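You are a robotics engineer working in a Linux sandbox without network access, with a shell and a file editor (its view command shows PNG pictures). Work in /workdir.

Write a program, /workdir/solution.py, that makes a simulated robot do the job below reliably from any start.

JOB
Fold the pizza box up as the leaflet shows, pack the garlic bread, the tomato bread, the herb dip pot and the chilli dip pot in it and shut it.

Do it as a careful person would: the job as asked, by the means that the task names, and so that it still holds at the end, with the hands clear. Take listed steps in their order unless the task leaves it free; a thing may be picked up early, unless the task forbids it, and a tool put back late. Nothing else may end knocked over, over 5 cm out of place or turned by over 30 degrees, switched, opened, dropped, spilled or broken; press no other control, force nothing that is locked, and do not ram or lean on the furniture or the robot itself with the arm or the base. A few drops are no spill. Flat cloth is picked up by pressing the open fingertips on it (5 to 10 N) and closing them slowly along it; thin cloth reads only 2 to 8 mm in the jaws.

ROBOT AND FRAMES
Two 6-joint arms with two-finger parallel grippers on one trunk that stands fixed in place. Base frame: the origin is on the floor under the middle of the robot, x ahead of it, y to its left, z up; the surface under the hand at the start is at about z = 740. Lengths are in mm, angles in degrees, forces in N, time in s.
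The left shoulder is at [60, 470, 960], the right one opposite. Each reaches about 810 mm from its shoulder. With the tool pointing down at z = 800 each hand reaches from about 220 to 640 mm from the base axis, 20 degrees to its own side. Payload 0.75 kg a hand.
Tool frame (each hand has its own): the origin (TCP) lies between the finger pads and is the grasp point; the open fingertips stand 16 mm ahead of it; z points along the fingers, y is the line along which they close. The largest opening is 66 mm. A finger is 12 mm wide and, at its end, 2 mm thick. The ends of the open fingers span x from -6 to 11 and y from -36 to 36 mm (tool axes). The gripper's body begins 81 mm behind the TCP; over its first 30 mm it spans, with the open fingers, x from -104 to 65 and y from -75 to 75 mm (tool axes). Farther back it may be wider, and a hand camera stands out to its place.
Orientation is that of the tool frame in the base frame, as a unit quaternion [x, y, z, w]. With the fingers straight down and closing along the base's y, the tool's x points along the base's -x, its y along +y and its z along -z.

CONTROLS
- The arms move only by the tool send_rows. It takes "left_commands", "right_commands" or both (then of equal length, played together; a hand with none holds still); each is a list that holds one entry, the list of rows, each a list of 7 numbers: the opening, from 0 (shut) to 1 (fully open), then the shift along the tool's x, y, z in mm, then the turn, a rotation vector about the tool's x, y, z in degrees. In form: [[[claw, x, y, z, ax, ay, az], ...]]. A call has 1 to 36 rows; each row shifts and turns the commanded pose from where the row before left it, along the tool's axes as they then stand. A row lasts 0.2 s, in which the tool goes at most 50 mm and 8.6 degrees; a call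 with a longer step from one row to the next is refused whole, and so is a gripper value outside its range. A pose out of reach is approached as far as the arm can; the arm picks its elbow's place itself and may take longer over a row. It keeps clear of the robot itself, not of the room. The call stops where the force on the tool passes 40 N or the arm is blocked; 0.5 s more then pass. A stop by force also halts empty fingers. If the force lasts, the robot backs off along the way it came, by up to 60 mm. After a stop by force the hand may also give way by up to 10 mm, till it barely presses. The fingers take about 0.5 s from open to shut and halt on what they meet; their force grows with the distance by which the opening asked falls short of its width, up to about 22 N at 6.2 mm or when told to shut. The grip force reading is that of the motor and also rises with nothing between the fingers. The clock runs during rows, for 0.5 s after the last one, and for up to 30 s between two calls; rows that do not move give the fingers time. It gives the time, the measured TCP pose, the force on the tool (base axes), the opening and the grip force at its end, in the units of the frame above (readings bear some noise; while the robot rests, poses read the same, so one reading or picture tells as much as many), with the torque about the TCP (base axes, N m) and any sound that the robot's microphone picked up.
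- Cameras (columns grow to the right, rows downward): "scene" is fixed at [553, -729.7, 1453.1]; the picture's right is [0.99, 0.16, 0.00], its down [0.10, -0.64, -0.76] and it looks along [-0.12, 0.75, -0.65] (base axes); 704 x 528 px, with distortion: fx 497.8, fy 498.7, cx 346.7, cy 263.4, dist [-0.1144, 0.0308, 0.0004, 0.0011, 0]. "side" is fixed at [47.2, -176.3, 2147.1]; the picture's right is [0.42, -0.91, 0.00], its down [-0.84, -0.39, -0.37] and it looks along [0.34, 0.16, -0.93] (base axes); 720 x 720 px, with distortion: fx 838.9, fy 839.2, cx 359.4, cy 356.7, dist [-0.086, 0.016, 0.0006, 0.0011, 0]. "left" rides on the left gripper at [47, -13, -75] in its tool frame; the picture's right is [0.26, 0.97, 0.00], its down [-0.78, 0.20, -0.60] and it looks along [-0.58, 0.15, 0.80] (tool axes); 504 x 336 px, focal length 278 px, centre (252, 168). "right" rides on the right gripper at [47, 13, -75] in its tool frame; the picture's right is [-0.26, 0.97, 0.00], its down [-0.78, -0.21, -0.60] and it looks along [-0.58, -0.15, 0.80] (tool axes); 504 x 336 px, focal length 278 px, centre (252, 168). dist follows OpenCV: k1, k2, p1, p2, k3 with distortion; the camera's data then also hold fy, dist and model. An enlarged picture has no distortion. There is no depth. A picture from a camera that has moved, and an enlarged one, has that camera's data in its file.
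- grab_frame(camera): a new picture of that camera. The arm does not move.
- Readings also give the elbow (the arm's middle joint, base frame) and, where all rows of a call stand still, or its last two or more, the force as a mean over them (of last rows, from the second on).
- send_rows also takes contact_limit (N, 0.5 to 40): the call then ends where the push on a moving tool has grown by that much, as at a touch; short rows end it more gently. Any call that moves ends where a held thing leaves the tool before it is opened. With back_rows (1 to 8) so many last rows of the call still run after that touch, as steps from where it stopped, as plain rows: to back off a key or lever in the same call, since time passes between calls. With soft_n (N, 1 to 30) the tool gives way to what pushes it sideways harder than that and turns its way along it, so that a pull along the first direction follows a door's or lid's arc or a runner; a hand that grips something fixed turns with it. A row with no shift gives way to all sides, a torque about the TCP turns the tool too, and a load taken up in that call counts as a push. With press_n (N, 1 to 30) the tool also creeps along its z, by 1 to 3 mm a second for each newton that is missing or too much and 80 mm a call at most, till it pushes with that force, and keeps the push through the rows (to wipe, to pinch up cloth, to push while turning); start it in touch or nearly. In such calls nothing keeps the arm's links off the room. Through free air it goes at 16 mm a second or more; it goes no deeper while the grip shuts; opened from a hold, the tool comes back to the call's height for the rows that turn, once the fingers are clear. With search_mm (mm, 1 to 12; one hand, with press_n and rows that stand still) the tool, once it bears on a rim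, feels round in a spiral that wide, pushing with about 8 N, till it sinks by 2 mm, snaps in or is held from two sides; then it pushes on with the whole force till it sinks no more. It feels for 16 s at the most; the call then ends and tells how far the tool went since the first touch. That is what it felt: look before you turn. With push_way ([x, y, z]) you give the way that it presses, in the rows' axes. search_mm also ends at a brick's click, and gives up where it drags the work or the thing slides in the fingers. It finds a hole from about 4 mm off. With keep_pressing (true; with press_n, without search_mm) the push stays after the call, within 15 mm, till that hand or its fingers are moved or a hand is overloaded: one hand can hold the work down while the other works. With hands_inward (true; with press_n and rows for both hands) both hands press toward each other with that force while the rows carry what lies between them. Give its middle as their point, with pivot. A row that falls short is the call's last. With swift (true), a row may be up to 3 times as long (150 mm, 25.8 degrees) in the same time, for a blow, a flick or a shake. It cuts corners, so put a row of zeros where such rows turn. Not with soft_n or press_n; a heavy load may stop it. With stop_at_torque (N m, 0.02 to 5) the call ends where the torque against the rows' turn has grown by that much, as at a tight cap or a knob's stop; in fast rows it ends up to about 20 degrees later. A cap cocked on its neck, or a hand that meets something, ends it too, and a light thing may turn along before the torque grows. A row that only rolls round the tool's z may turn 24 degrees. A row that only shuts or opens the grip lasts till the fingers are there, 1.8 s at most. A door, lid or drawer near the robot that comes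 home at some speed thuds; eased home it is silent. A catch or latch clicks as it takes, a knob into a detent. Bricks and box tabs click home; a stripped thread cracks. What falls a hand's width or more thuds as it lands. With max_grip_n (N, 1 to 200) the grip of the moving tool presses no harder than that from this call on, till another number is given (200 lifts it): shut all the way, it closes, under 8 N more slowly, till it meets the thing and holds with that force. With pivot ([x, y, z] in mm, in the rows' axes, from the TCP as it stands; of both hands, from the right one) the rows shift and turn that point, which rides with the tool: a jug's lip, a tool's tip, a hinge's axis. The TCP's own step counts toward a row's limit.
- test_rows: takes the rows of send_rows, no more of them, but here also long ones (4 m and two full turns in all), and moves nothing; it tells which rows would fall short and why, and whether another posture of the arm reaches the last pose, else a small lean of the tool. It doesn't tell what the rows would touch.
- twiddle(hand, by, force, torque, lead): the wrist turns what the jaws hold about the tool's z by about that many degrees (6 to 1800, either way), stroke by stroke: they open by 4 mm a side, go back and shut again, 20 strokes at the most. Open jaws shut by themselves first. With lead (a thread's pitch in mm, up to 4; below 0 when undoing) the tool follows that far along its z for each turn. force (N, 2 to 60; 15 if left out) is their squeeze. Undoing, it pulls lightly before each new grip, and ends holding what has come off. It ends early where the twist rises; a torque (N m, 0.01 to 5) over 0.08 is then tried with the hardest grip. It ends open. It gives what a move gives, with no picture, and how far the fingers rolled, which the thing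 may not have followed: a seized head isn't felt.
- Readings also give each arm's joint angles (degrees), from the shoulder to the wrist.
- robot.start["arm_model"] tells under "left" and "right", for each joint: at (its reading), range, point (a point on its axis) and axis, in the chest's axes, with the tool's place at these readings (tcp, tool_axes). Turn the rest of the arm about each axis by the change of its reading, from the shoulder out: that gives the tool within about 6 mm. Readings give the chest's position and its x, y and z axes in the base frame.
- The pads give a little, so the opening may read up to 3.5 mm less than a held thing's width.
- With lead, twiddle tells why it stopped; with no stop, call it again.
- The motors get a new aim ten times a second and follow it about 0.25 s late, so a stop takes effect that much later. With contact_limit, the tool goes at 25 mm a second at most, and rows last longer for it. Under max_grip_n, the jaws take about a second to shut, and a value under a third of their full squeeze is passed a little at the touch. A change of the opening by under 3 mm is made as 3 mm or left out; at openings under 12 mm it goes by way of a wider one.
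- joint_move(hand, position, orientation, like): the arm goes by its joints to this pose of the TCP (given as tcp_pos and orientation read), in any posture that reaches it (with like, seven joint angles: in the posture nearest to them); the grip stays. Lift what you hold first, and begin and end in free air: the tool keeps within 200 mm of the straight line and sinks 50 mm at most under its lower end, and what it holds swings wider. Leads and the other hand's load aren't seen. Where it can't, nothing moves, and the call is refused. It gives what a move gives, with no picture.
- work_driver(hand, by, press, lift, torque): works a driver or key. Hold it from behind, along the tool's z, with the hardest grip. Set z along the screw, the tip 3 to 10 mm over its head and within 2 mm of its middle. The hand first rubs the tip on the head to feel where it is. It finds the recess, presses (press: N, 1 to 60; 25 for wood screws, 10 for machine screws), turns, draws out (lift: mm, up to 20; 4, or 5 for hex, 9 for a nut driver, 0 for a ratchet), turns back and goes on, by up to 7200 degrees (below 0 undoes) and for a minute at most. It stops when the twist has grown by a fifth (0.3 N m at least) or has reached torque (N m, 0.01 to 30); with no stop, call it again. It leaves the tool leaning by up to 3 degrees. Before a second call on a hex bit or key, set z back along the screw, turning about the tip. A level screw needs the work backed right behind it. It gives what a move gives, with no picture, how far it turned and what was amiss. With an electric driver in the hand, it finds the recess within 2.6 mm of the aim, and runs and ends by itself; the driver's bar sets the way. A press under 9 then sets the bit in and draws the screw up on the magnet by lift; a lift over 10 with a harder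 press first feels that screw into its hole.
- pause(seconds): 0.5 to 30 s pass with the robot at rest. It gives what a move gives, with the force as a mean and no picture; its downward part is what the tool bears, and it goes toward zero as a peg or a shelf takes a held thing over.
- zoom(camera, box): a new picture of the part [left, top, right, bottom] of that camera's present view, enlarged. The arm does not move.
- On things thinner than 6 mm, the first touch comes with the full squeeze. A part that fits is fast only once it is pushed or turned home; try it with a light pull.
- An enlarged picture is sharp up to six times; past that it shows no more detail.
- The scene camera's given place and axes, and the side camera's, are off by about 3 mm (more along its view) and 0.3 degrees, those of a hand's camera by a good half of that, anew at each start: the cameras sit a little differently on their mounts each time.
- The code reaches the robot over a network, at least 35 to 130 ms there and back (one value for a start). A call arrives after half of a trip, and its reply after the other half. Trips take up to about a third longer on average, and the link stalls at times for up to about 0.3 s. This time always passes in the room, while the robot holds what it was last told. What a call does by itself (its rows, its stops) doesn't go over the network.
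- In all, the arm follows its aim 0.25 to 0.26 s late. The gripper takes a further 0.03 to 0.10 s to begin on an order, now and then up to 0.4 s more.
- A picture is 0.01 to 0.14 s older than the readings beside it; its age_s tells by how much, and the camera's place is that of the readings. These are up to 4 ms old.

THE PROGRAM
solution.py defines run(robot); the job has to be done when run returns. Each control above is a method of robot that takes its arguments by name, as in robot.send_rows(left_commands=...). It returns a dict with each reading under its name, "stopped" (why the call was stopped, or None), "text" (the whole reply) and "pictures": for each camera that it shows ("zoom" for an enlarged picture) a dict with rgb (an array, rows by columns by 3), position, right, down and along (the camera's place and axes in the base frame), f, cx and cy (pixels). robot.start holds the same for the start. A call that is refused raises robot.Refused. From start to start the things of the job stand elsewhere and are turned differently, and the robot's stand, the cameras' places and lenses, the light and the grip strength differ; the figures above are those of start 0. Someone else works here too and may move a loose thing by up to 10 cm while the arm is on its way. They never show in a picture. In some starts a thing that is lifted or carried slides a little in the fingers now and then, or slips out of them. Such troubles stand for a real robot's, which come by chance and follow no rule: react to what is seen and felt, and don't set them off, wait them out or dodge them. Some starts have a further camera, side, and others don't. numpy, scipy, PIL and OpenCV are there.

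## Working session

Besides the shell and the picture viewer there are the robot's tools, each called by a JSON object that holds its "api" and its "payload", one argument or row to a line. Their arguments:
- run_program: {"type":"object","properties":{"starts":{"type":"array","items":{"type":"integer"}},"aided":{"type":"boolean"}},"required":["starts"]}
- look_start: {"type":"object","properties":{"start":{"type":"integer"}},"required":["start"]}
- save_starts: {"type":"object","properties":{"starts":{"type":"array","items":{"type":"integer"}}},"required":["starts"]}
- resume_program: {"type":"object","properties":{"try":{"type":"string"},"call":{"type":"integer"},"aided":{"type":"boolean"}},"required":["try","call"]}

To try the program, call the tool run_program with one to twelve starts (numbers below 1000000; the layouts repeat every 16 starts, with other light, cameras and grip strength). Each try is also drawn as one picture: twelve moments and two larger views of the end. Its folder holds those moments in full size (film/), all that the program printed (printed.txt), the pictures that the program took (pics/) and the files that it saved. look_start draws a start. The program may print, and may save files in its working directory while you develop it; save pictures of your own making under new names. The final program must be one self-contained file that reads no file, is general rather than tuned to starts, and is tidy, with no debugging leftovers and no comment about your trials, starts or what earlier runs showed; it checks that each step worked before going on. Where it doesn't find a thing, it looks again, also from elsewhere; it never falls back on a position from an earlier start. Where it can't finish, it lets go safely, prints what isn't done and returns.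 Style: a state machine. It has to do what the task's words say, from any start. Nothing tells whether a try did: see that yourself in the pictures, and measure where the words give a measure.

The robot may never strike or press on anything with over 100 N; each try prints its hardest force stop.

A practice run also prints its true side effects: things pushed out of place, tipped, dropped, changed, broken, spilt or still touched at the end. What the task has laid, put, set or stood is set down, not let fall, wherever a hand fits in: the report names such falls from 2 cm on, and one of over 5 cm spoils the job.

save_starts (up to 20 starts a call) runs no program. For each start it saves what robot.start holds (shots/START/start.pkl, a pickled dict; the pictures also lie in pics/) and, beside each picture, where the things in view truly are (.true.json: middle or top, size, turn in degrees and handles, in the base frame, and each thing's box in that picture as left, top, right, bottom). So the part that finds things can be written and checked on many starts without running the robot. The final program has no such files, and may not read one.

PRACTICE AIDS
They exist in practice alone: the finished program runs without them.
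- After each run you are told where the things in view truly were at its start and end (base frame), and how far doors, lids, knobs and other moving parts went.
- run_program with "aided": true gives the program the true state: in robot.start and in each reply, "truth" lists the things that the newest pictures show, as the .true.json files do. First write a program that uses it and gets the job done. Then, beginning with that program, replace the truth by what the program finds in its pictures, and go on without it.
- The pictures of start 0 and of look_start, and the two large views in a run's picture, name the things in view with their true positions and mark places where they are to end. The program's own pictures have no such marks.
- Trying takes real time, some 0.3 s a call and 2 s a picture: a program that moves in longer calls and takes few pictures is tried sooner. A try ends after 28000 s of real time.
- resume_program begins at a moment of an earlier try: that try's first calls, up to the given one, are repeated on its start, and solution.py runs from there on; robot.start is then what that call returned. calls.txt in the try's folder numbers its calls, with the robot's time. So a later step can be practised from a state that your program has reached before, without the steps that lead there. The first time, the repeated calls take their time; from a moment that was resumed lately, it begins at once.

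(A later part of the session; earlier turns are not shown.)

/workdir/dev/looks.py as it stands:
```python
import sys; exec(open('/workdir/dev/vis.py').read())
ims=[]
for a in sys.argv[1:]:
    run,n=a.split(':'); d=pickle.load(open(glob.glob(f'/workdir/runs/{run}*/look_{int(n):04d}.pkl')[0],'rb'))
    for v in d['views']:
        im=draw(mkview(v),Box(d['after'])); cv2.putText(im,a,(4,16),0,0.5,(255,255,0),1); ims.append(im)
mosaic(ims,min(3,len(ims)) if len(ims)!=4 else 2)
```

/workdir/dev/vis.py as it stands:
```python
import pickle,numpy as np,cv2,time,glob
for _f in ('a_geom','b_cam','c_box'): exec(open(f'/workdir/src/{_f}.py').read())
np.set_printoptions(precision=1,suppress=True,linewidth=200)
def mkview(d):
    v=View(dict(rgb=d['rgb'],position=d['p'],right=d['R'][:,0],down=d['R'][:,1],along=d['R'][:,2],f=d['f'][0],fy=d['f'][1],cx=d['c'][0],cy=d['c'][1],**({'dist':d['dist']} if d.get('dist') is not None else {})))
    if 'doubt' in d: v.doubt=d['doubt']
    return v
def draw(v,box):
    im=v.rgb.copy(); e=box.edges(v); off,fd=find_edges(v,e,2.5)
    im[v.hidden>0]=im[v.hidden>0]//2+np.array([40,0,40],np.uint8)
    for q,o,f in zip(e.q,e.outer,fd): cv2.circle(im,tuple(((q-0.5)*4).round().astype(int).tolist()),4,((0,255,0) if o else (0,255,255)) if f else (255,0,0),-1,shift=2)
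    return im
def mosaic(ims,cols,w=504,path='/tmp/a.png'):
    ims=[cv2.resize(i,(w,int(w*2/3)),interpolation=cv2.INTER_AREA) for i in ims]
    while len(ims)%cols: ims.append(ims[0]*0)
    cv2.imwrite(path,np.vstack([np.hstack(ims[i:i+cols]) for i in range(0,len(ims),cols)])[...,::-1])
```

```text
truly, at the start (base frame, mm): pizza box middle [387.0, 186.0, 741.0], turned 175.0 degrees; garlic bread middle [364.0, 472.0, 750.0], turned -104.0 degrees; pizza box inside top [387.0, 184.0, 743.0], turned 175.0 degrees; tomato bread middle [571.0, 475.0, 750.0], turned -109.0 degrees; herb dip pot middle [329.0, -294.0, 751.0], turned -54.0 degrees; chilli dip pot middle [624.0, -279.0, 751.0], turned -91.0 degrees; pizza box right lid wing middle [260.0, -43.0, 741.0], turned to 0.0 degrees (shut 90.0, open 0.0); pizza box lid middle [365.0, -49.0, 741.0], turned to 0.0 degrees (shut 90.0, open 0.0); pizza box right back ear middle [261.0, 77.0, 741.0], turned to 0.0 degrees (shut 90.0, open 0.0); pizza box back wall middle [376.0, 66.0, 741.0], turned to -0.0 degrees (shut 90.0, open 0.0); pizza box lid flap middle [355.0, -160.0, 741.0], turned to 0.0 degrees (shut 90.0, open 0.0); pizza box left lid wing middle [470.0, -62.0, 741.0], turned to 0.0 degrees (shut 90.0, open 0.0); pizza box right side middle [272.0, 197.0, 741.0], turned to 0.0 degrees (shut 90.0, open 0.0); pizza box front wall middle [398.0, 306.0, 741.0], turned to -0.0 degrees (shut 90.0, open 0.0); pizza box right front ear middle [283.0, 318.0, 741.0], turned to -0.0 degrees (shut 90.0, open 0.0); pizza box left back ear middle [491.0, 56.0, 741.0], turned to 0.0 degrees (shut 90.0, open 0.0)
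truly, at the end (base frame, mm): pizza box middle [423.0, 156.0, 741.0], turned -178.0 degrees; garlic bread middle [454.0, 191.0, 753.0], turned -178.0 degrees; pizza box inside top [423.0, 155.0, 743.0], turned -178.0 degrees; herb dip pot middle [458.0, 110.0, 754.0], turned 67.0 degrees; chilli dip pot middle [387.0, 106.0, 754.0], turned 2.0 degrees; pump barrel middle [355.0, -492.0, 794.0], turned -90.0 degrees; pump barrel middle [355.0, -382.0, 794.0], turned -90.0 degrees; pump plunger middle [355.0, -438.0, 811.0], turned -90.0 degrees; pump plunger middle [355.0, -548.0, 811.0], turned -90.0 degrees; pizza box wall top middle [420.0, 250.0, 790.0], turned to 85.0 degrees (shut 90.0, open 0.0); pizza box right front ear middle [357.0, 248.0, 766.0], turned to 89.6 degrees (shut 90.0, open 0.0); pizza box front wall middle [420.0, 253.0, 766.0], turned to 89.4 degrees (shut 90.0, open 0.0); pizza box inner wall middle [420.0, 246.0, 766.0], turned to 94.1 degrees (shut 90.0, open 0.0); pizza box lid flap middle [420.0, 242.0, 763.0], turned to 85.2 degrees (shut 90.0, open 0.0); sauce jar middle [520.0, -545.0, 780.0], turned -93.0 degrees; pump lid middle [511.0, -416.0, 768.0], turned -86.0 degrees
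truly, parts that move: pizza box right lid wing turns from 90 (shut) to 0 (open) degrees: 0 at the start, 0 to 165.7 on the way, 94.3 at the end; pizza box lid turns from 90 (shut) to 0 (open) degrees: 0 at the start, -10.8 to 94.5 on the way, 94.5 at the end; pizza box right back ear turns from 90 (shut) to 0 (open) degrees: 0 at the start, -49.9 to 152.7 on the way, 89.4 at the end; pizza box back wall turns from 90 (shut) to 0 (open) degrees: -0 at the start, -0.8 to 90.6 on the way, 87.6 at the end; pizza box lid flap turns from 90 (shut) to 0 (open) degrees: 0 at the start, -16.9 to 125.1 on the way, 85.2 at the end; pizza box left lid wing turns from 90 (shut) to 0 (open) degrees: 0 at the start, 0 to 172 on the way, 102 at the end; pizza box right side turns from 90 (shut) to 0 (open) degrees: 0 at the start, 0 to 152.2 on the way, 89.6 at the end; pizza box front wall turns from 90 (shut) to 0 (open) degrees: -0 at the start, -0.2 to 90.5 on the way, 89.4 at the end
The box is folded, packed and shut.

start 170: the program ran to its end; ended at 1571 s after 738 calls; force stops 0; side effects: none; picture: runs/110_start170/film.png
truly, at the start (base frame, mm): pizza box middle [397.0, 153.0, 741.0], turned -175.0 degrees; garlic bread middle [433.0, 509.0, 750.0], turned -121.0 degrees; pizza box inside top [397.0, 152.0, 743.0], turned -175.0 degrees; tomato bread middle [650.0, 405.0, 750.0], turned -75.0 degrees; herb dip pot middle [345.0, -288.0, 751.0], turned -86.0 degrees; chilli dip pot middle [631.0, -300.0, 751.0], turned -127.0 degrees; pizza box inner wall middle [381.0, 328.0, 741.0], turned to 0.0 degrees (shut 90.0, open 0.0); pizza box left front ear middle [501.0, 286.0, 741.0], turned to -0.0 degrees (shut 90.0, open 0.0);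 pizza box wall top middle [384.0, 301.0, 741.0], turned to -0.0 degrees (shut 90.0, open 0.0); pizza box front wall middle [386.0, 274.0, 741.0], turned to -0.0 degrees (shut 90.0, open 0.0); pizza box right lid wing middle [313.0, -95.0, 741.0], turned to 0.0 degrees (shut 90.0, open 0.0); pizza box right back ear middle [293.0, 23.0, 741.0], turned to 0.0 degrees (shut 90.0, open 0.0); pizza box lid middle [418.0, -82.0, 741.0], turned to 0.0 degrees (shut 90.0, open 0.0); pizza box left side middle [512.0, 164.0, 741.0], turned to 0.0 degrees (shut 90.0, open 0.0); pizza box right front ear middle [271.0, 265.0, 741.0], turned to -0.0 degrees (shut 90.0, open 0.0); pizza box back wall middle [408.0, 33.0, 741.0], turned to -0.0 degrees (shut 90.0, open 0.0)
truly, at the end (base frame, mm): pizza box middle [432.0, 167.0, 741.0], turned -178.0 degrees; garlic bread middle [466.0, 195.0, 753.0], turned -178.0 degrees; pizza box inside top [432.0, 166.0, 743.0], turned -178.0 degrees; tomato bread middle [395.0, 193.0, 753.0], turned 1.0 degrees; herb dip pot middle [469.0, 116.0, 754.0], turned -55.0 degrees; chilli dip pot middle [397.0, 116.0, 754.0], turned -36.0 degrees; pump barrel middle [355.0, -492.0, 794.0], turned -90.0 degrees; pump plunger middle [355.0, -438.0, 811.0], turned -90.0 degrees; pump barrel middle [355.0, -382.0, 794.0], turned -90.0 degrees; pump plunger middle [355.0, -548.0, 811.0], turned -90.0 degrees; pizza box wall top middle [429.0, 261.0, 790.0], turned to 86.1 degrees (shut 90.0, open 0.0); pizza box right front ear middle [366.0, 259.0, 766.0], turned to 89.6 degrees (shut 90.0, open 0.0); pizza box front wall middle [429.0, 264.0, 766.0], turned to 89.4 degrees (shut 90.0, open 0.0); pizza box inner wall middle [429.0, 257.0, 766.0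], turned to 93.0 degrees (shut 90.0, open 0.0); sauce jar middle [520.0, -545.0, 780.0], turned -93.0 degrees; pizza box lid flap middle [429.0, 253.0, 763.0], turned to 86.4 degrees (shut 90.0, open 0.0)
truly, parts that move: pizza box inner wall turns from 90 (shut) to 0 (open) degrees: 0 at the start, -3 to 105 on the way, 93 at the end; pizza box left front ear turns from 90 (shut) to 0 (open) degrees: -0 at the start, -26.6 to 153.3 on the way, 89.6 at the end; pizza box wall top turns from 90 (shut) to 0 (open) degrees: -0 at the start, -0.1 to 97.4 on the way, 86.1 at the end; pizza box front wall turns from 90 (shut) to 0 (open) degrees: -0 at the start, -0.2 to 90.5 on the way, 89.4 at the end; pizza box right lid wing turns from 90 (shut) to 0 (open) degrees: 0 at the start, 0 to 170.9 on the way, 93.9 at the end; pizza box right back ear turns from 90 (shut) to 0 (open) degrees: 0 at the start, -45 to 154.2 on the way, 89.5 at the end; pizza box lid turns from 90 (shut) to 0 (open) degrees: 0 at the start, -11.8 to 93.5 on the way, 93.5 at the end; pizza box left side turns from 90 (shut) to 0 (open) degrees: 0 at the start, 0 to 145.8 on the way, 89.5 at the end
While folding the ears in: stopped in row 32 (left hand): the held thing left the tool; the commanded pose is now the measured one
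The box is folded, packed and shut.

start 171: the program ran to its end; ended at 1531 s after 718 calls; force stops 0; side effects: none; picture: runs/110_start171/film.png
truly, at the start (base frame, mm): pizza box middle [455.0, 139.0, 741.0], turned 177.0 degrees; garlic bread middle [490.0, 423.0, 750.0], turned -106.0 degrees; pizza box inside top [455.0, 138.0, 743.0], turned 177.0 degrees; tomato bread middle [626.0, 489.0, 750.0], turned -109.0 degrees; herb dip pot middle [522.0, -303.0, 751.0], turned -86.0 degrees; chilli dip pot middle [690.0, -156.0, 751.0], turned -111.0 degrees; pizza box right back ear middle [333.0, 26.0, 741.0], turned to 0.0 degrees (shut 90.0, open 0.0); pizza box right lid wing middle [336.0, -94.0, 741.0], turned to 0.0 degrees (shut 90.0, open 0.0); pizza box back wall middle [448.0, 19.0, 741.0], turned to -0.0 degrees (shut 90.0, open 0.0); pizza box lid middle [442.0, -97.0, 741.0], turned to 0.0 degrees (shut 90.0, open 0.0); pizza box right front ear middle [346.0, 268.0, 741.0], turned to -0.0 degrees (shut 90.0, open 0.0); pizza box right side middle [339.0, 146.0, 741.0], turned to 0.0 degrees (shut 90.0, open 0.0); pizza box front wall middle [461.0, 260.0, 741.0], turned to -0.0 degrees (shut 90.0, open 0.0); pizza box lid flap middle [436.0, -207.0, 741.0], turned to 0.0 degrees (shut 90.0, open 0.0); pizza box wall top middle [463.0, 287.0, 741.0], turned to -0.0 degrees (shut 90.0, open 0.0); pizza box left lid wing middle [547.0, -106.0, 741.0], turned to 0.0 degrees (shut 90.0, open 0.0)
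truly, at the end (base frame, mm): pizza box middle [423.0, 200.0, 741.0], turned -178.0 degrees; garlic bread middle [453.0, 226.0, 753.0], turned -178.0 degrees; tomato bread middle [384.0, 231.0, 753.0], turned 2.0 degrees; herb dip pot middle [459.0, 144.0, 754.0], turned -174.0 degrees; chilli dip pot middle [392.0, 147.0, 754.0], turned -44.0 degrees; pump barrel middle [455.0, -492.0, 794.0], turned -90.0 degrees; pump barrel middle [455.0, -382.0, 794.0], turned -90.0 degrees; pump plunger middle [455.0, -438.0, 811.0], turned -90.0 degrees; pump plunger middle [455.0, -548.0, 811.0], turned -90.0 degrees; pizza box wall top middle [420.0, 294.0, 790.0], turned to 84.8 degrees (shut 90.0, open 0.0); pizza box right front ear middle [358.0, 292.0, 766.0], turned to 89.6 degrees (shut 90.0, open 0.0); pizza box front wall middle [420.0, 297.0, 766.0], turned to 89.4 degrees (shut 90.0, open 0.0); pizza box inner wall middle [420.0, 290.0, 767.0], turned to 94.3 degrees (shut 90.0, open 0.0); pizza box lid flap middle [420.0, 286.0, 767.0], turned to 86.4 degrees (shut 90.0, open 0.0); pizza box left front ear middle [483.0, 295.0, 766.0], turned to 89.6 degrees (shut 90.0, open 0.0); pizza box right side middle [331.0, 198.0, 766.0], turned to 89.5 degrees (shut 90.0, open 0.0)
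truly, parts that move: pizza box right back ear turns from 90 (shut) to 0 (open) degrees: 0 at the start, -36 to 154.4 on the way, 90.1 at the end; pizza box right lid wing turns from 90 (shut) to 0 (open) degrees: 0 at the start, 0 to 164.8 on the way, 89.7 at the end; pizza box back wall turns from 90 (shut) to 0 (open) degrees: -0 at the start, -0.5 to 90.6 on the way, 87.5 at the end; pizza box lid turns from 90 (shut) to 0 (open) degrees: 0 at the start, -12.1 to 93.3 on the way, 93.3 at the end; pizza box right front ear turns from 90 (shut) to 0 (open) degrees: -0 at the start, -36.1 to 152.9 on the way, 89.6 at the end; pizza box right side turns from 90 (shut) to 0 (open) degrees: 0 at the start, 0 to 148.6 on the way, 89.5 at the end; pizza box front wall turns from 90 (shut) to 0 (open) degrees: -0 at the start, -0.2 to 90.6 on the way, 89.4 at the end; pizza box lid flap turns from 90 (shut) to 0 (open) degrees: 0 at the start, -20.2 to 125.8 on the way, 86.4 at the end
The box is folded, packed and shut.

start 173: the program ran to its end; ended at 1639 s after 747 calls; force stops 1, the hardest at 40 N; side effects: none; picture: runs/110_start173/film.png
truly, at the start (base frame, mm): pizza box middle [445.0, 60.0, 741.0], turned 147.0 degrees; garlic bread middle [399.0, 368.0, 750.0], turned -75.0 degrees; pizza box inside top [444.0, 59.0, 743.0], turned 147.0 degrees; tomato bread middle [520.0, 385.0, 750.0], turned -117.0 degrees; herb dip pot middle [445.0, -292.0, 751.0], turned -77.0 degrees; chilli dip pot middle [638.0, -287.0, 751.0], turned -108.0 degrees; pizza box back wall middle [379.0, -41.0, 741.0], turned to -0.0 degrees (shut 90.0, open 0.0); pizza box lid middle [316.0, -138.0, 741.0], turned to 0.0 degrees (shut 90.0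, open 0.0); pizza box right back ear middle [283.0, 22.0, 741.0], turned to 0.0 degrees (shut 90.0, open 0.0); pizza box right lid wing middle [226.0, -83.0, 741.0], turned to 0.0 degrees (shut 90.0, open 0.0); pizza box left back ear middle [476.0, -104.0, 741.0], turned to 0.0 degrees (shut 90.0, open 0.0); pizza box left lid wing middle [403.0, -198.0, 741.0], turned to 0.0 degrees (shut 90.0, open 0.0); pizza box lid flap middle [255.0, -231.0, 741.0], turned to 0.0 degrees (shut 90.0, open 0.0); pizza box right side middle [348.0, 123.0, 741.0], turned to 0.0 degrees (shut 90.0, open 0.0); pizza box left side middle [542.0, -3.0, 741.0], turned to 0.0 degrees (shut 90.0, open 0.0); pizza box right front ear middle [415.0, 226.0, 741.0], turned to -0.0 degrees (shut 90.0, open 0.0)
truly, at the end (base frame, mm): pizza box middle [395.0, 194.0, 741.0], turned -179.0 degrees; garlic bread middle [424.0, 223.0, 753.0], turned -179.0 degrees; pizza box inside top [395.0, 193.0, 743.0], turned -179.0 degrees; tomato bread middle [357.0, 228.0, 753.0], turned 1.0 degrees; herb dip pot middle [430.0, 140.0, 754.0], turned -167.0 degrees; chilli dip pot middle [360.0, 141.0, 754.0], turned -17.0 degrees; pump barrel middle [355.0, -492.0, 794.0], turned -90.0 degrees; pump plunger middle [355.0, -438.0, 811.0], turned -90.0 degrees; pump barrel middle [355.0, -382.0, 794.0], turned -90.0 degrees; pump plunger middle [355.0, -548.0, 811.0], turned -90.0 degrees; pizza box wall top middle [393.0, 288.0, 790.0], turned to 85.6 degrees (shut 90.0, open 0.0); pizza box right front ear middle [331.0, 287.0, 766.0], turned to 89.6 degrees (shut 90.0, open 0.0); pizza box front wall middle [393.0, 291.0, 766.0], turned to 89.4 degrees (shut 90.0, open 0.0); pizza box inner wall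 middle [394.0, 284.0, 766.0], turned to 93.5 degrees (shut 90.0, open 0.0); pizza box lid flap middle [394.0, 280.0, 763.0], turned to 86.4 degrees (shut 90.0, open 0.0); pizza box left front ear middle [456.0, 289.0, 766.0], turned to 89.6 degrees (shut 90.0, open 0.0)
truly, parts that move: pizza box back wall turns from 90 (shut) to 0 (open) degrees: -0 at the start, -0.8 to 90.6 on the way, 88.4 at the end; pizza box lid turns from 90 (shut) to 0 (open) degrees: 0 at the start, -9.2 to 93.6 on the way, 93.6 at the end; pizza box right back ear turns from 90 (shut) to 0 (open) degrees: 0 at the start, -36.1 to 154.8 on the way, 89.9 at the end; pizza box right lid wing turns from 90 (shut) to 0 (open) degrees: 0 at the start, 0 to 172 on the way, 93.3 at the end; pizza box left back ear turns from 90 (shut) to 0 (open) degrees: 0 at the start, -25.6 to 148 on the way, 90.3 at the end; pizza box left lid wing turns from 90 (shut) to 0 (open) degrees: 0 at the start, 0 to 172 on the way, 102.1 at the end; pizza box lid flap turns from 90 (shut) to 0 (open) degrees: 0 at the start, -11.1 to 123.9 on the way, 86.4 at the end; pizza box right side turns from 90 (shut) to 0 (open) degrees: 0 at the start, 0 to 148.6 on the way, 89.5 at the end
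The box is folded, packed and shut.

start 174: the program ran to its end; ended at 1137 s after 526 calls; force stops 0; side effects: none; picture: runs/110_start174/film.png
truly, at the start (base frame, mm): pizza box middle [455.0, 100.0, 741.0], turned 163.0 degrees; garlic bread middle [469.0, 411.0, 750.0], turned -103.0 degrees; pizza box inside top [454.0, 99.0, 743.0], turned 163.0 degrees; tomato bread middle [616.0, 493.0, 750.0], turned -100.0 degrees; herb dip pot middle [501.0, -279.0, 751.0], turned -78.0 degrees; chilli dip pot middle [679.0, -256.0, 751.0], turned -104.0 degrees; pizza box lid middle [386.0, -126.0, 741.0], turned to 0.0 degrees (shut 90.0, open 0.0); pizza box right lid wing middle [283.0, -98.0, 741.0], turned to 0.0 degrees (shut 90.0, open 0.0); pizza box back wall middle [419.0, -15.0, 741.0], turned to -0.0 degrees (shut 90.0, open 0.0); pizza box right back ear middle [309.0, 19.0, 741.0], turned to 0.0 degrees (shut 90.0, open 0.0); pizza box lid flap middle [353.0, -232.0, 741.0], turned to 0.0 degrees (shut 90.0, open 0.0); pizza box left lid wing middle [486.0, -160.0, 741.0], turned to 0.0 degrees (shut 90.0, open 0.0); pizza box right front ear middle [380.0, 251.0, 741.0], turned to -0.0 degrees (shut 90.0, open 0.0); pizza box inner wall middle [506.0, 268.0, 741.0], turned to 0.0 degrees (shut 90.0, open 0.0); pizza box wall top middle [498.0, 242.0, 741.0], turned to -0.0 degrees (shut 90.0, open 0.0); pizza box front wall middle [490.0, 216.0, 741.0], turned to -0.0 degrees (shut 90.0, open 0.0)
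truly, at the end (base frame, mm): pizza box middle [371.0, 133.0, 741.0], turned 179.0 degrees; garlic bread middle [469.0, 411.0, 750.0], turned -103.0 degrees; pizza box inside top [371.0, 131.0, 743.0], turned 179.0 degrees; tomato bread middle [616.0, 493.0, 750.0], turned -100.0 degrees; herb dip pot middle [501.0, -279.0, 751.0], turned -78.0 degrees; chilli dip pot middle [679.0, -256.0, 751.0], turned -104.0 degrees; pump barrel middle [405.0, -492.0, 794.0], turned -90.0 degrees; pump barrel middle [405.0, -382.0, 794.0], turned -90.0 degrees; pump plunger middle [405.0, -438.0, 811.0], turned -90.0 degrees; pump plunger middle [405.0, -548.0, 811.0], turned -90.0 degrees; pizza box lid flap middle [368.0, -204.0, 813.0], turned to -2.3 degrees (shut 90.0, open 0.0); pizza box wall top middle [372.0, 226.0, 790.0], turned to 90.5 degrees (shut 90.0, open 0.0); pizza box right front ear middle [310.0, 227.0, 766.0], turned to 89.6 degrees (shut 90.0, open 0.0); pizza box front wall middle [372.0, 230.0, 766.0], turned to 89.4 degrees (shut 90.0, open 0.0); pizza box inner wall middle [372.0, 222.0, 766.0], turned to 88.7 degrees (shut 90.0, open 0.0); pizza box left front ear middle [435.0, 225.0, 766.0], turned to 89.6 degrees (shut 90.0, open 0.0)
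truly, parts that move: pizza box lid turns from 90 (shut) to 0 (open) degrees: 0 at the start, -0.3 to 11.3 on the way, 2.6 at the end; pizza box right lid wing turns from 90 (shut) to 0 (open) degrees: 0 at the start, 0 to 0.4 on the way, 0.3 at the end; pizza box back wall turns from 90 (shut) to 0 (open) degrees: -0 at the start, -0.5 to 68 on the way, 14.7 at the end; pizza box right back ear turns from 90 (shut) to 0 (open) degrees: 0 at the start, -36.6 to 153.2 on the way, 89.7 at the end; pizza box lid flap turns from 90 (shut) to 0 (open) degrees: 0 at the start, -2.4 to 57 on the way, -2.3 at the end; pizza box left lid wing turns from 90 (shut) to 0 (open) degrees: 0 at the start, 0 to 0.5 on the way, 0.3 at the end; pizza box right front ear turns from 90 (shut) to 0 (open) degrees: -0 at the start, -36.6 to 151.7 on the way, 89.6 at the end; pizza box inner wall turns from 90 (shut) to 0 (open) degrees: 0 at the start, -4.9 to 106.4 on the way, 88.7 at the end
While raising the side walls: the box does not look as expected
While raising back wall and lid: stopped in row 1 (right hand): the held thing left the tool; the commanded pose is now the measured one
While raising back wall and lid: there is no place for the box that suits the next move
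While raising back wall and lid: there is no place for the box that suits the next move
While raising back wall and lid: there is no place for the box that suits the next move
HALT

start 175: the program ran to its end; ended at 1845 s after 881 calls; force stops 0; side effects: none; picture: runs/110_start175/film.png
truly, at the start (base frame, mm): pizza box middle [447.0, 134.0, 741.0], turned -176.0 degrees; garlic bread middle [465.0, 433.0, 750.0], turned -69.0 degrees; pizza box inside top [448.0, 132.0, 743.0], turned -176.0 degrees; tomato bread middle [642.0, 459.0, 750.0], turned -116.0 degrees; herb dip pot middle [453.0, -312.0, 751.0], turned -82.0 degrees; chilli dip pot middle [661.0, -163.0, 751.0], turned -134.0 degrees; pizza box right back ear middle [340.0, 6.0, 741.0], turned to 0.0 degrees (shut 90.0, open 0.0); pizza box right lid wing middle [357.0, -112.0, 741.0], turned to 0.0 degrees (shut 90.0, open 0.0); pizza box inner wall middle [436.0, 308.0, 741.0], turned to 0.0 degrees (shut 90.0, open 0.0); pizza box wall top middle [438.0, 281.0, 741.0], turned to -0.0 degrees (shut 90.0, open 0.0); pizza box front wall middle [440.0, 254.0, 741.0], turned to -0.0 degrees (shut 90.0, open 0.0); pizza box back wall middle [455.0, 13.0, 741.0], turned to -0.0 degrees (shut 90.0, open 0.0); pizza box lid middle [463.0, -102.0, 741.0], turned to 0.0 degrees (shut 90.0, open 0.0); pizza box right front ear middle [324.0, 248.0, 741.0], turned to -0.0 degrees (shut 90.0, open 0.0); pizza box right side middle [332.0, 126.0, 741.0], turned to 0.0 degrees (shut 90.0, open 0.0); pizza box left front ear middle [555.0, 263.0, 741.0], turned to -0.0 degrees (shut 90.0, open 0.0)
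truly, at the end (base frame, mm): pizza box middle [422.0, 162.0, 741.0], turned -179.0 degrees; garlic bread middle [455.0, 190.0, 753.0], turned -179.0 degrees; pizza box inside top [422.0, 161.0, 743.0], turned -179.0 degrees; tomato bread middle [382.0, 199.0, 753.0], turned -179.0 degrees; herb dip pot middle [458.0, 105.0, 754.0], turned 127.0 degrees; chilli dip pot middle [391.0, 116.0, 754.0], turned -72.0 degrees; pump barrel middle [355.0, -492.0, 794.0], turned -90.0 degrees; pump plunger middle [355.0, -438.0, 811.0], turned -90.0 degrees; pump barrel middle [355.0, -382.0, 794.0], turned -90.0 degrees; pump plunger middle [355.0, -548.0, 811.0], turned -90.0 degrees; pizza box wall top middle [419.0, 256.0, 790.0], turned to 84.9 degrees (shut 90.0, open 0.0); pizza box right front ear middle [357.0, 254.0, 766.0], turned to 89.6 degrees (shut 90.0, open 0.0); pizza box front wall middle [419.0, 259.0, 766.0], turned to 89.4 degrees (shut 90.0, open 0.0); pizza box inner wall middle [419.0, 252.0, 766.0], turned to 94.2 degrees (shut 90.0, open 0.0); pizza box lid flap middle [420.0, 248.0, 767.0], turned to 86.3 degrees (shut 90.0, open 0.0); sauce jar middle [520.0, -545.0, 780.0], turned -93.0 degrees
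truly, parts that move: pizza box right back ear turns from 90 (shut) to 0 (open) degrees: 0 at the start, -47.8 to 151.5 on the way, 89.5 at the end; pizza box right lid wing turns from 90 (shut) to 0 (open) degrees: 0 at the start, 0 to 169 on the way, 87.8 at the end; pizza box inner wall turns from 90 (shut) to 0 (open) degrees: 0 at the start, -5.5 to 107.2 on the way, 94.2 at the end; pizza box wall top turns from 90 (shut) to 0 (open) degrees: -0 at the start, -0.1 to 97.5 on the way, 84.9 at the end; pizza box front wall turns from 90 (shut) to 0 (open) degrees: -0 at the start, -0.2 to 90.5 on the way, 89.4 at the end; pizza box back wall turns from 90 (shut) to 0 (open) degrees: -0 at the start, -0.3 to 90.5 on the way, 87.5 at the end; pizza box lid turns from 90 (shut) to 0 (open) degrees: 0 at the start, -11 to 93.4 on the way, 93.4 at the end; pizza box right front ear turns from 90 (shut) to 0 (open) degrees: -0 at the start, -48.6 to 152 on the way, 89.6 at the end
While raising back wall and lid: stopped in row 33 (right hand): the held thing left the tool; the commanded pose is now the measured one
The box is folded, packed and shut.
```

```bash
cd /workdir; mkdir -p backup; sed -n '5,62p' runs/110_start165/log.txt | cut -c1-175 | grep -v "^   posture"; echo ----; sed -n '/== raise_lid/,$p' runs/110_start174/log.txt | cut -c1-175 | head -40
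```

```text
  look 46 l 0.98/210 [483.8 116.1   1.1] err [2.8 0.1 0.1] 
== find_things @46 t=89 real=53
edge 315.0 garl 458,437,2 s0.79; toma 594,401,-4 s0.75; herb 544,-308,0 s0.90; chil 696,-248,0 s0.81;
== raise_walls @60 t=116 real=122
  look 64 l 0.96/46 [483.8 114.7   1.1] err [ 2.8 -1.3  0.1] 
   w 58.4 49.7 49.7
  look 81 l 0.96/173 [484.2 116.    1.1] err [3.2 1.  0.1] nW 25/24
== raise_walls @81 t=170 real=157
  look 85 l 0.98/45 [484.2 114.7   1.1] err [ 3.2 -1.3  0.1] 
   w 1.9
  look 95 l 0.98/206 [495.7 114.5  -0.7] err [2.7 0.5 0.3] nW 58/57
== raise_walls @95 t=203 real=178
  look 100 l 0.96/44 [496.3 114.1  -0.6] err [ 3.3 -0.9  0.4] 
   miss [-18.3  -6.4  -2.2] F [-14.4   2.4  17.2]
  look 108 l 0.96/195 [503.1 111.4  -3.9] err [3.1 0.4 0.1] nW 76/76 nFE -1/0 nBE -20/-19
== raise_walls @108 t=242 real=208
  look 110 l 0.88/46 [503.3 110.5  -3.6] err [ 3.3 -0.5  0.4] 
   miss [-2.5 -2.9 12.9] F [-10.4   5.6  27.2]
  look 118 l 0.98/197 [507.9 106.2  -7.5] err [ 2.9  1.2 -0.5] nW 80/80 nFE -2/-1 nBE -21/-22
== raise_walls @118 t=274 real=232
slide [507.9 106.2  -7.5] to [434. 110.   0.]
  look 122 l 1.00/46 [506.9 106.   -7.7] err [ 2.9 -1.  -0.7] 
  look 126 r 1.00/41 [507.  107.8  -7.5] err [ 4.  -0.2 -0.5] 
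  look 134 l 0.97/229 [448.3 109.   -2.7] err [3.3 0.  0.3] 
  look 139 l 0.96/46 [448.6 108.5  -2.4] err [ 3.6 -1.5  0.6] 
   miss [-4.   0.1  6.2] F [-6.9  3.2 23.8]
  look 147 l 0.65/142 [448.5 109.8  -2.6] err [ 3.5 -0.2  0.4] nW 111/96 nFE -1/-44 nBE 2/-44
== raise_walls @147 t=353 real=286
slide [448.5 109.8  -2.6] to [414. 125.   0.]
  look 151 l 0.93/51 [448.3 108.3  -2.6] err [ 3.3 -0.7  0.4] nW 110/96 nFE -1/-44 nBE 2/-44
  look 157 l 0.70/181 [416.2 129.3  -0.4] err [ 3.2  0.3 -0.4] nW 110/95 nFE -1/-44
  look 162 l 1.00/84 [417.2 129.   -0.3] err [ 3.2 -1.  -0.3] nW 110/95 nBE 3/-44
  STOP 174 send_rows left hand out of reach, approached as far as the arm can: row 7 (row 7: the arm can't take that pose from this posture; short by 5.0 mm and 4.0 degrees)
   w 54.6 47.8
  look 180 l 0.51/70 [405.7 132.   -2. ] err [-4.3  2.  -2. ] nW 108/95 fW 27/5 nFE -1/-44 nBE 3/-44
While raising the side walls: the box does not look as expected
   at look < inspect < raise_walls
  snap 182 trouble [410. 130.   0.] tip 0 fW 5 FW 0 WT -0 IW -0 BW -0 lid 0
  look 196 * 0.81/615 [413.2 129.7   0.2] err [3.2 0.7 0.2] fW 5 nFE 3/-44 nBE 2/-44
== raise_walls @196 t=447 real=349
  look 200 l 0.99/84 [413.8 129.5   0.2] err [ 3.8 -0.5  0.2] nBE 2/-44
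  STOP 212 send_rows left hand out of reach, approached as far as the arm can: row 7 (row 7: the arm can't take that pose from this posture; short by 5.0 mm and 4.0 degrees)
   w 53.8 45.4
  look 218 l 0.86/125 [411.1 130.2   0.8] err [ 3.1  0.2 -0.2] fW 15/16 nFE 3/-43 nBE 2/-44
== raise_walls @218 t=487 real=383
  look 222 l 0.92/49 [410.8 130.1   0.6] err [ 2.8  0.1 -0.4] nFE 3/-43
   w 1.9
  look 234 l 0.89/165 [390.  127.3   3.1] err [2.  0.3 0.1] fW 58/57 nFE 3/-43
== raise_walls @234 t=526 real=409
slide [390.  127.3   3.1] to [414. 125.   0.]
  look 236 l 0.95/37 [390.4 126.3   3.1] err [ 2.4 -0.7  0.1] nFE 3/-43 nBE 1/-44
  look 242 l 0.88/177 [414.9 123.2   1.2] err [ 1.9 -0.8  0.2] nFE 5/-43
  look 247 l 0.96/54 [415.9 122.7   1. ] err [ 3.9 -0.3  0. ] nBE 0/-43
   miss [8.1 2.9 0.7] F [13.4 -4.5 10.6]
----
== raise_lid @441 t=981 real=776
  look 445 r 1.00/35 [384.6  75.7   1.7] err [ 1.6 -2.3  0.7] 
   w 59.2 47.3 47.3
  look 461 r 0.94/210 [384.9  74.7   1.6] err [ 1.9 -4.3  0.6] flap 21
== raise_lid @461 t=1021 real=811
slide [384.9  74.7   1.6] to [375. 125.   0.]
  look 465 l 0.96/24 [384.2  75.1   1.6] err [ 1.2 -3.9  0.6] 
   pinch the front wall 8.5
  look 472 l 0.99/139 [374.3 126.7   0.3] err [ 1.3 -3.3  0.3] 
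  look 476 r 1.00/42 [374.5 126.8   0. ] err [ 1.5 -2.2  0. ] 
   pinch the flap 2.0
  snap 487 lid up [372. 128.  -1.] tip 0 fW 89 FW 89 WT 90 IW 89 BW 10
  STOP 488 send_rows stopped in row 1 (right hand): the held thing left the tool; the commanded pose is now the measured one
While raising back wall and lid: stopped in row 1 (right hand): the held thing left the tool; the commanded pose is now the measured one
   at call < _logged < play < grip < pinch < lift_lid < raise_lid
  snap 492 trouble [372. 128.  -1.] tip 0 fW 89 FW 89 WT 90 IW 89 BW 14
  look 506 * 0.95/703 [372.4 129.7  -0.2] err [ 1.4 -3.3  0.8] BW 15/15 lid 2/3 flap 0/-2
== raise_lid @506 t=1102 real=874
While raising back wall and lid: there is no place for the box that suits the next move
   at arrange < prepare < pry < raise_lid
  snap 508 trouble [371. 133.  -1.] tip 0 FW 89 WT 90 IW 89 flap -2
  look 515 * 0.96/704 [372.6 129.9  -0.2] err [ 1.6 -3.1  0.8] 
== raise_lid @515 t=1119 real=884
While raising back wall and lid: there is no place for the box that suits the next move
   at arrange < prepare < pry < raise_lid
  snap 517 trouble [371. 133.  -1.] tip 0 FW 89 WT 90 IW 89 flap -2
  look 524 * 0.97/719 [372.4 129.9  -0.2] err [ 1.4 -3.1  0.8] 
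== raise_lid @524 t=1136 real=896
While raising back wall and lid: there is no place for the box that suits the next move
   at arrange < prepare < pry < raise_lid
  snap 526 trouble [371. 133.  -1.] tip 0 FW 89 WT 90 IW 89 flap -2
HALT
```

```bash
cd /workdir && grep -n "nFE\|nBE" runs/110_start165/log.txt | sed -n '22,34p' | cut -c1-160; python3 dev/looks.py 110_start165:108 110_start165:118 110_start165:147 110_start165:196; grep -h "miss" runs/110_start*/log.txt | awk '{print}' | sed -n '1,200p' | cut -c4-60 | awk 'NR<=0'; for s in 161 162 163 167 168 169 170 171 173 174 175; do echo -n "$s: "; sed -n '1,/== fold_ears/p' runs/110_start$s/log.txt | grep -o "miss.*\|[nf]W [0-9/-]*" | tr -s ' \n' ' ' | cut -c1-250; echo; done
```

```text
75:  look 296 l 0.97/39 [416.2 118.1   1.5] err [ 5.2 -4.9 -0.5] nW 57/77 nBE -31/-44
77:  look 309 l 0.92/152 [410.1 122.6   2.4] err [ 3.1 -0.4  0.4] nW 58/77 nFE 88/-43 nBE 107
80:  look 313 l 0.91/60 [409.7 121.5   2.3] err [ 2.7 -1.5  0.3] nW 58/77 nFE 88/-43 nBE 107/88
81:  look 319 l 0.98/168 [393.  167.3   2.1] err [ 3.  -0.7  0.1] nW 58/78 nFE 88/-43
83:  look 324 l 0.82/41 [394.5 167.    2.3] err [ 4.5 -1.   0.3] nW 59/78 nBE 107/88
84:  look 333 l 0.94/136 [393.7 167.    2.2] err [ 3.7 -1.   0.2] nW 59/78 fW 72 nFE 88/-43 fBE 90
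88:  look 337 l 1.00/37 [392.8 166.4   2.2] err [ 2.8 -1.6  0.2] nW 59/78 nFE 88/-43 nBE 107/88
89:  look 343 l 0.98/164 [413.2 169.7   0.5] err [ 2.2 -0.3 -0.5] nW 60/78 nFE 88/-43
90:  look 345 l 0.84/16 [412.7 168.    0.7] err [ 1.7 -2.  -0.3] nW 60/78 nFE 88/-43 nBE 108/88
92:  look 356 l 0.99/176 [409.4 171.6   0.7] err [ 2.4  0.6 -0.3] nW 91/90 nFE 89/-43
94:  look 358 l 0.96/51 [409.1 170.2   1. ] err [ 2.1 -0.8 -0. ] nFE 89/-43 nBE 108/88
96:  look 369 l 0.98/178 [404.2 173.3   1. ] err [3.2 0.3 0. ] fW 87/86 nFE 90/-43
100:  look 374 l 1.00/31 [402.  173.1   0.8] err [ 2.   0.1 -0.2] nFE 90/-43 nBE 108/88
161: nW 25/24 nW 56/56 miss [-3.1 1.7 2.6] F [-8.7 4.4 19.4] nW 88/87 fW 4/5 fW 20/20 fW 44/42 miss [7.9 3.1 1. ] F [10.1 -2.4 11.2] fW 86/85 

162: nW 5/6 nW 26/26 nW 58/56 miss [-2.6 -2.1 3.7] F [-9.8 3.6 16.6] nW 88/87 fW 11/12 fW 14/16 fW 28/29 fW 59 miss [7. 2.9 1.7] F [11.7 -4.2 10.7] fW 87/86 

163: nW 4/5 nW 29/28 nW 57/56 miss [-0.4 3.1 4.7] F [-8.2 4.1 17.4] nW 88/88 fW 6/6 fW 19/19 fW 59/57 miss [6.7 1.6 1.8] F [ 8.9 -1.9 12.5] fW 88/86 

167: nW 17/18 nW 56/56 miss [-2. -0.5 3.2] F [-13.1 5.5 21.4] nW 89/89 fW 5/5 fW 46/19 fW 44/19 miss [-15.4 2.3 -18.3] F [ 5.1 -4.5 2.5] fW 21/19 fW 59 miss [9.3 3.7 3.8] F [10.9 -2.3 13.5] fW 88/88 

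168: nW 32/23 nW 67/65 miss [-0.3 1.8 4. ] F [-9.2 6.5 18.3] nW 89/88 fW 10/10 fW 23/23 fW 59/57 miss [8.6 2.2 0.3] F [12.2 -5.5 11.5] fW 87/86 

169: nW 18/18 nW 54/52 miss [-2.4 -1.4 3.1] F [-13. 7.8 20.7] nW 90/90 fW 15/16 fW 29/29 fW 58 miss [6.5 2. 1.1] F [ 8.3 -0.7 17.5] fW 88/87 

170: nW 6/6 nW 32/30 nW 68/66 miss [-3. 1. 3.4] F [-10.4 5.9 19.9] nW 90/89 fW 9/9 fW 21/22 fW 58 miss [6.2 2.2 1.7] F [ 8.6 -1.2 11.4] fW 87/86 

171: nW 15/16 nW 58/56 miss [-2. -1.4 3.4] F [-10.6 4.5 16.5] nW 88/88 fW 9/10 fW 22/22 fW 58/56 miss [7.4 3.1 0.2] F [12.3 -4.6 12. ] fW 87/86 

173: nW 7/9 nW 12/14 nW 35/31 nW 67/65 miss [-1.5 0.5 3.6] F [-10.5 5.2 17.2] nW 89/88 fW 9/10 fW 23/24 fW 59/56 miss [7.8 2.8 0.7] F [11.5 -4. 12.3] fW 87/86 

174: nW -0/0 nW 4/4 nW 24/24 nW 57/56 miss [-2.3 -0.4 3.9] F [-10.7 5.2 17.1] nW 88/88 fW 5/6 fW 49/19 fW 46/19 fW 19 fW 33/19 fW 67/66 miss [8.3 3.5 0.2] F [13.1 -3.9 10.9] fW 86/86 

175: nW 6/6 nW 25/25 nW 59/57 miss [-4.3 0. 2.4] F [-6.4 3.9 23. ] nW 90/89 fW 2/2 fW 12/12 fW 24/24 fW 59 miss [ 8.3 4. -0.4] F [ 8. -2. 14.7] fW 87/86 
```

View /tmp/a.png

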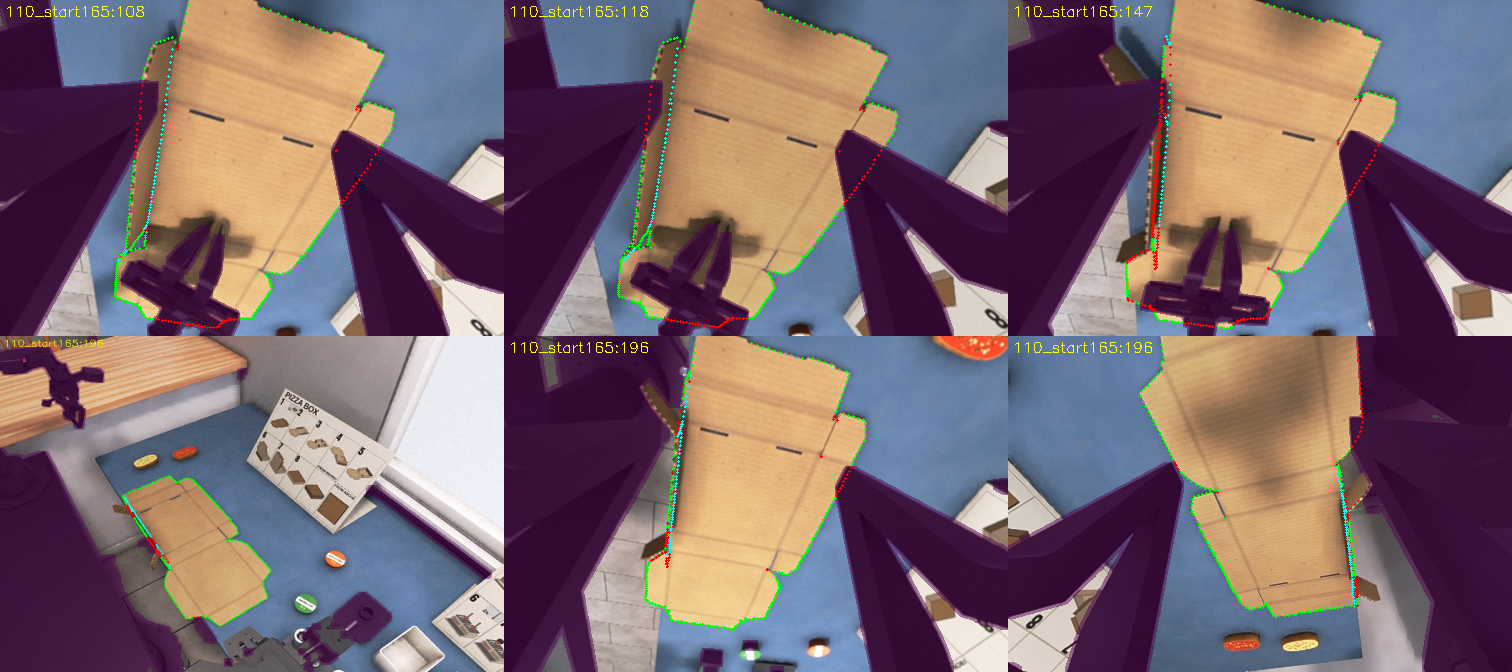

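```bash
cd /workdir && grep -h "lid up" runs/110_start*/log.txt | grep -o "BW.*" | tr '\n' ';'; echo; for s in 161 162 167 170 173; do echo "--- $s"; grep -B3 -A3 "^While\|STOP" runs/110_start$s/log.txt | grep -v "^--\|posture\|snap" | cut -c1-190 | head -22; done; python3 dev/looks.py $(grep -m1 "fW 46/19" runs/110_start167/log.txt | awk '{print "110_start167:"$2}') $(grep -m1 "fW 49/19" runs/110_start174/log.txt | awk '{print "110_start174:"$2}') $(grep -B1 -m1 "^While" runs/110_start161/log.txt | head -1 | awk '{print "110_start161:"$2}') $(grep -B1 -m1 "^While" runs/110_start167/log.txt | head -1 | awk '{print "110_start167:"$2}')
```

```text
BW 83 lid 5 flap -13;BW 84 lid 5 flap -20;BW 84 lid 5 flap -20;BW 81 lid 8 flap -16;BW 80 lid 10 flap -27;BW 84 lid 5 flap -21;BW 84 lid 5 flap -17;BW 84 lid 5 flap -19;BW 84 lid 5 flap -20;BW 80 lid 8 flap -11;BW 10;BW 82 lid 8 flap -16;
--- 161
  look 125 l 1.00/63 [437.5 113.   -2.4] err [-4.5 -9.  -0.4] 
  look 131 l 0.97/224 [405.4 115.1  -0.2] err [-4.6 -8.9 -0.2] 
  look 136 l 1.00/83 [406.  115.   -0.2] err [-4.  -9.  -0.2] 
   w 60.3 53.3
  look 155 l 0.98/182 [405.6 115.6  -0.3] err [-4.4 -9.4 -0.3] fW 4/5
== raise_walls @155 t=346 real=278
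  look 161 l 1.00/84 [406.6 115.8  -0.2] err [-3.4 -9.2 -0.2] 
   w 58.8 51.1
  look 179 l 0.97/175 [402.4 116.3   0.3] err [-4.6 -8.7 -0.7] fW 20/20
== raise_walls @179 t=387 real=306
== raise_front @364 t=836 real=644
== lock_front @364 t=836 real=644
  look 366 l 0.46/16 [398.1  91.4  -0.4] err [ -5.9 -10.6  -0.4] WT 11/17
While locking the inner wall: the box does not look as expected
   at look < hover < prepare < roll_front < lock_front
  look 382 * 0.97/592 [400.9  92.4  -0.7] err [-4.1 -9.6 -0.7] 
--- 162
== raise_walls @154 t=336 real=280
  look 156 l 1.00/84 [410.  137.3  -3.3] err [-0.  -5.7 -0.3] 
   w 59.2 50.6
  look 175 l 0.96/181 [407.7 138.9  -2.5] err [ 0.7 -4.1  0.5] fW 11/12
== raise_walls @175 t=365 real=303
  look 181 l 0.98/80 [406.9 138.4  -2.5] err [-0.1 -4.6  0.5] 
  STOP 193 send_rows stopped in row 6 (left hand): the force on the tool passed its limit at 46 N 
   w 59.8 57.0
  look 199 l 0.97/183 [408.3 137.7  -2.6] err [ 1.3 -4.3  0.4] fW 14/16
== raise_walls @199 t=403 real=331
  look 205 l 1.00/81 [407.3 135.7  -2.7] err [ 0.3 -6.3  0.3] 
   w 55.0 48.0
  look 224 l 0.96/179 [402.8 137.5  -2. ] err [ 0.8 -4.5 -0. ] fW 28/29
== raise_walls @224 t=443 real=361
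  look 373 l 0.97/179 [380.2 128.5  -0. ] err [ 1.2 -4.5 -0. ] 
  look 378 l 1.00/34 [381.6 130.    0.3] err [ 2.6 -3.   0.3] 
   pinch the inner wall 1.9
  STOP 388 send_rows stopped in row 1 (right hand): the force on the tool passed its limit at 40 N 
While raising the front wall: stopped in row 1 (right hand): the force on the tool passed its limit at 40 N (the readings are from after the stop); the commanded pose is now the measured one
   at call < _logged < play < move < leave < lift_front < raise_front
  look 406 * 0.95/605 [379.1 128.9  -0.1] err [ 1.1 -4.1 -0.1] FW 49 WT 23/16 IW 1/7
--- 167
  look 132 r 1.00/42 [451.1 123.5  -4.9] err [  3.1 -11.5  -0.9] 
  look 140 l 0.99/236 [407.1 126.6  -1.6] err [  0.1 -10.4   0.4] 
  look 145 l 1.00/87 [406.6 125.8  -1.5] err [ -0.4 -10.2   0.5] 
   w 58.1 50.2
  look 164 l 0.99/193 [405.9 126.8  -1.2] err [ 0.9 -9.2 -0.2] fW 5/5
== raise_walls @164 t=358 real=278
  look 170 l 1.00/83 [405.2 125.4  -1.2] err [  0.2 -10.6  -0.2] 
   w 57.0 49.4
  look 189 l 0.92/165 [402.  125.2  -0.4] err [ 1.  -9.8 -0.4] fW 46/19
== raise_walls @189 t=398 real=307
  look 386 l 0.85/176 [381.6 114.8   0.8] err [-0.4 -8.2 -0.2] FW 90/89 WT 49/84 IW 97/95
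== lock_front @386 t=874 real=665
  look 391 l 0.54/43 [380.7 114.4   0.9] err [-1.3 -7.6 -0.1] WT 49/84
While locking the inner wall: the box does not look as expected
   at look < hover < prepare < roll_front < lock_front
  look 407 * 0.94/669 [380.6 120.9   2.2] err [-0.4 -9.1  0.2] WT 52/84
455 pressed [386. 127.   2.] tip 1 nW 89 fW 89 nFE 90 fFE 90 nBE 83 fBE 78 FW 90 WT 90 IW 90 | p[-81.1  95.2  49.7] d[-1.1 -3.8 -8.3] w0.0 F[-1. -3. 30.]
  REFUSED 457 joint_move it found no way there; nothing moved
  REFUSED 457 joint_move it found no way there; nothing moved
  STOP 456 send_rows stopped in row 7 (left hand): the force on the tool passed its limit at 40 N 
While locking the inner wall: stopped in row 7 (left hand): the force on the tool passed its limit at 40 N (the readings are from after the stop); the commanded pose is now the measured one
   at call < _logged < play < move < press_tabs_home < lock_front
--- 170
  look 150 l 0.99/236 [401.3 143.1   1. ] err [-6.7 -1.9 -0. ] 
  look 155 l 1.00/90 [401.7 142.9   1. ] err [-6.3 -2.1  0. ] 
   w 59.2 51.1
  look 174 l 0.98/188 [399.6 143.5   1.2] err [-6.4 -1.5  0.2] fW 9/9
== raise_walls @174 t=374 real=295
  look 180 l 1.00/86 [399.8 143.1   1.2] err [-6.2 -2.9  0.2] 
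   w 57.7 50.7
  look 196 l 0.97/194 [397.  143.6   1.7] err [-6.  -1.4 -0.3] fW 21/22
== raise_walls @196 t=412 real=321
  look 270 l 0.98/206 [377.4 225.4   2.2] err [-6.6 -1.6 -0.8] 
  look 275 l 0.93/76 [377.8 227.1   2.3] err [-6.2 -0.9 -0.7] 
  STOP 279 send_rows stopped in row 32 (left hand): the held thing left the tool; the commanded pose is now the measured one
While folding the ears in: stopped in row 32 (left hand): the held thing left the tool; the commanded pose is now the measured one
   at call < _logged < play < move < go < turn_ear < fold_ears
  look 297 * 0.99/654 [392.4 242.2   3.1] err [-5.6 -1.8  0.1] fW 75 fBE 86
--- 173
  look 74 l 0.98/210 [438.4 132.   -5.3] err [-4.6  2.  -0.3] 
  look 79 l 0.96/47 [438.9 132.4  -5.1] err [-4.1  2.4 -0.1] 
  STOP 91 send_rows stopped in row 7 (left hand): the force on the tool passed its limit at 40 N 
   w 56.5 48.6
  look 97 l 0.98/167 [445.7 129.   -6. ] err [-4.3  3.  -0. ] nW 7/9
== raise_walls @97 t=211 real=182
  look 181 l 0.98/238 [408.9 126.2  -2.6] err [-4.1  3.2 -0.6] 
  look 186 l 0.99/80 [409.5 125.1  -2.6] err [-3.5  1.1 -0.6] 
   w 58.7 50.4
  look 204 l 0.97/186 [404.1 126.2  -1.5] err [-3.9  2.2 -0.5] fW 9/10
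== raise_walls @204 t=444 real=336
  look 210 l 1.00/79 [405.  124.5  -1.5] err [-3.   0.5 -0.5] 
   w 57.2 50.0
  look 226 l 0.98/178 [399.5 125.8  -0.5] err [-3.5  2.8 -0.5] fW 23/24
== raise_walls @226 t=483 real=366
```

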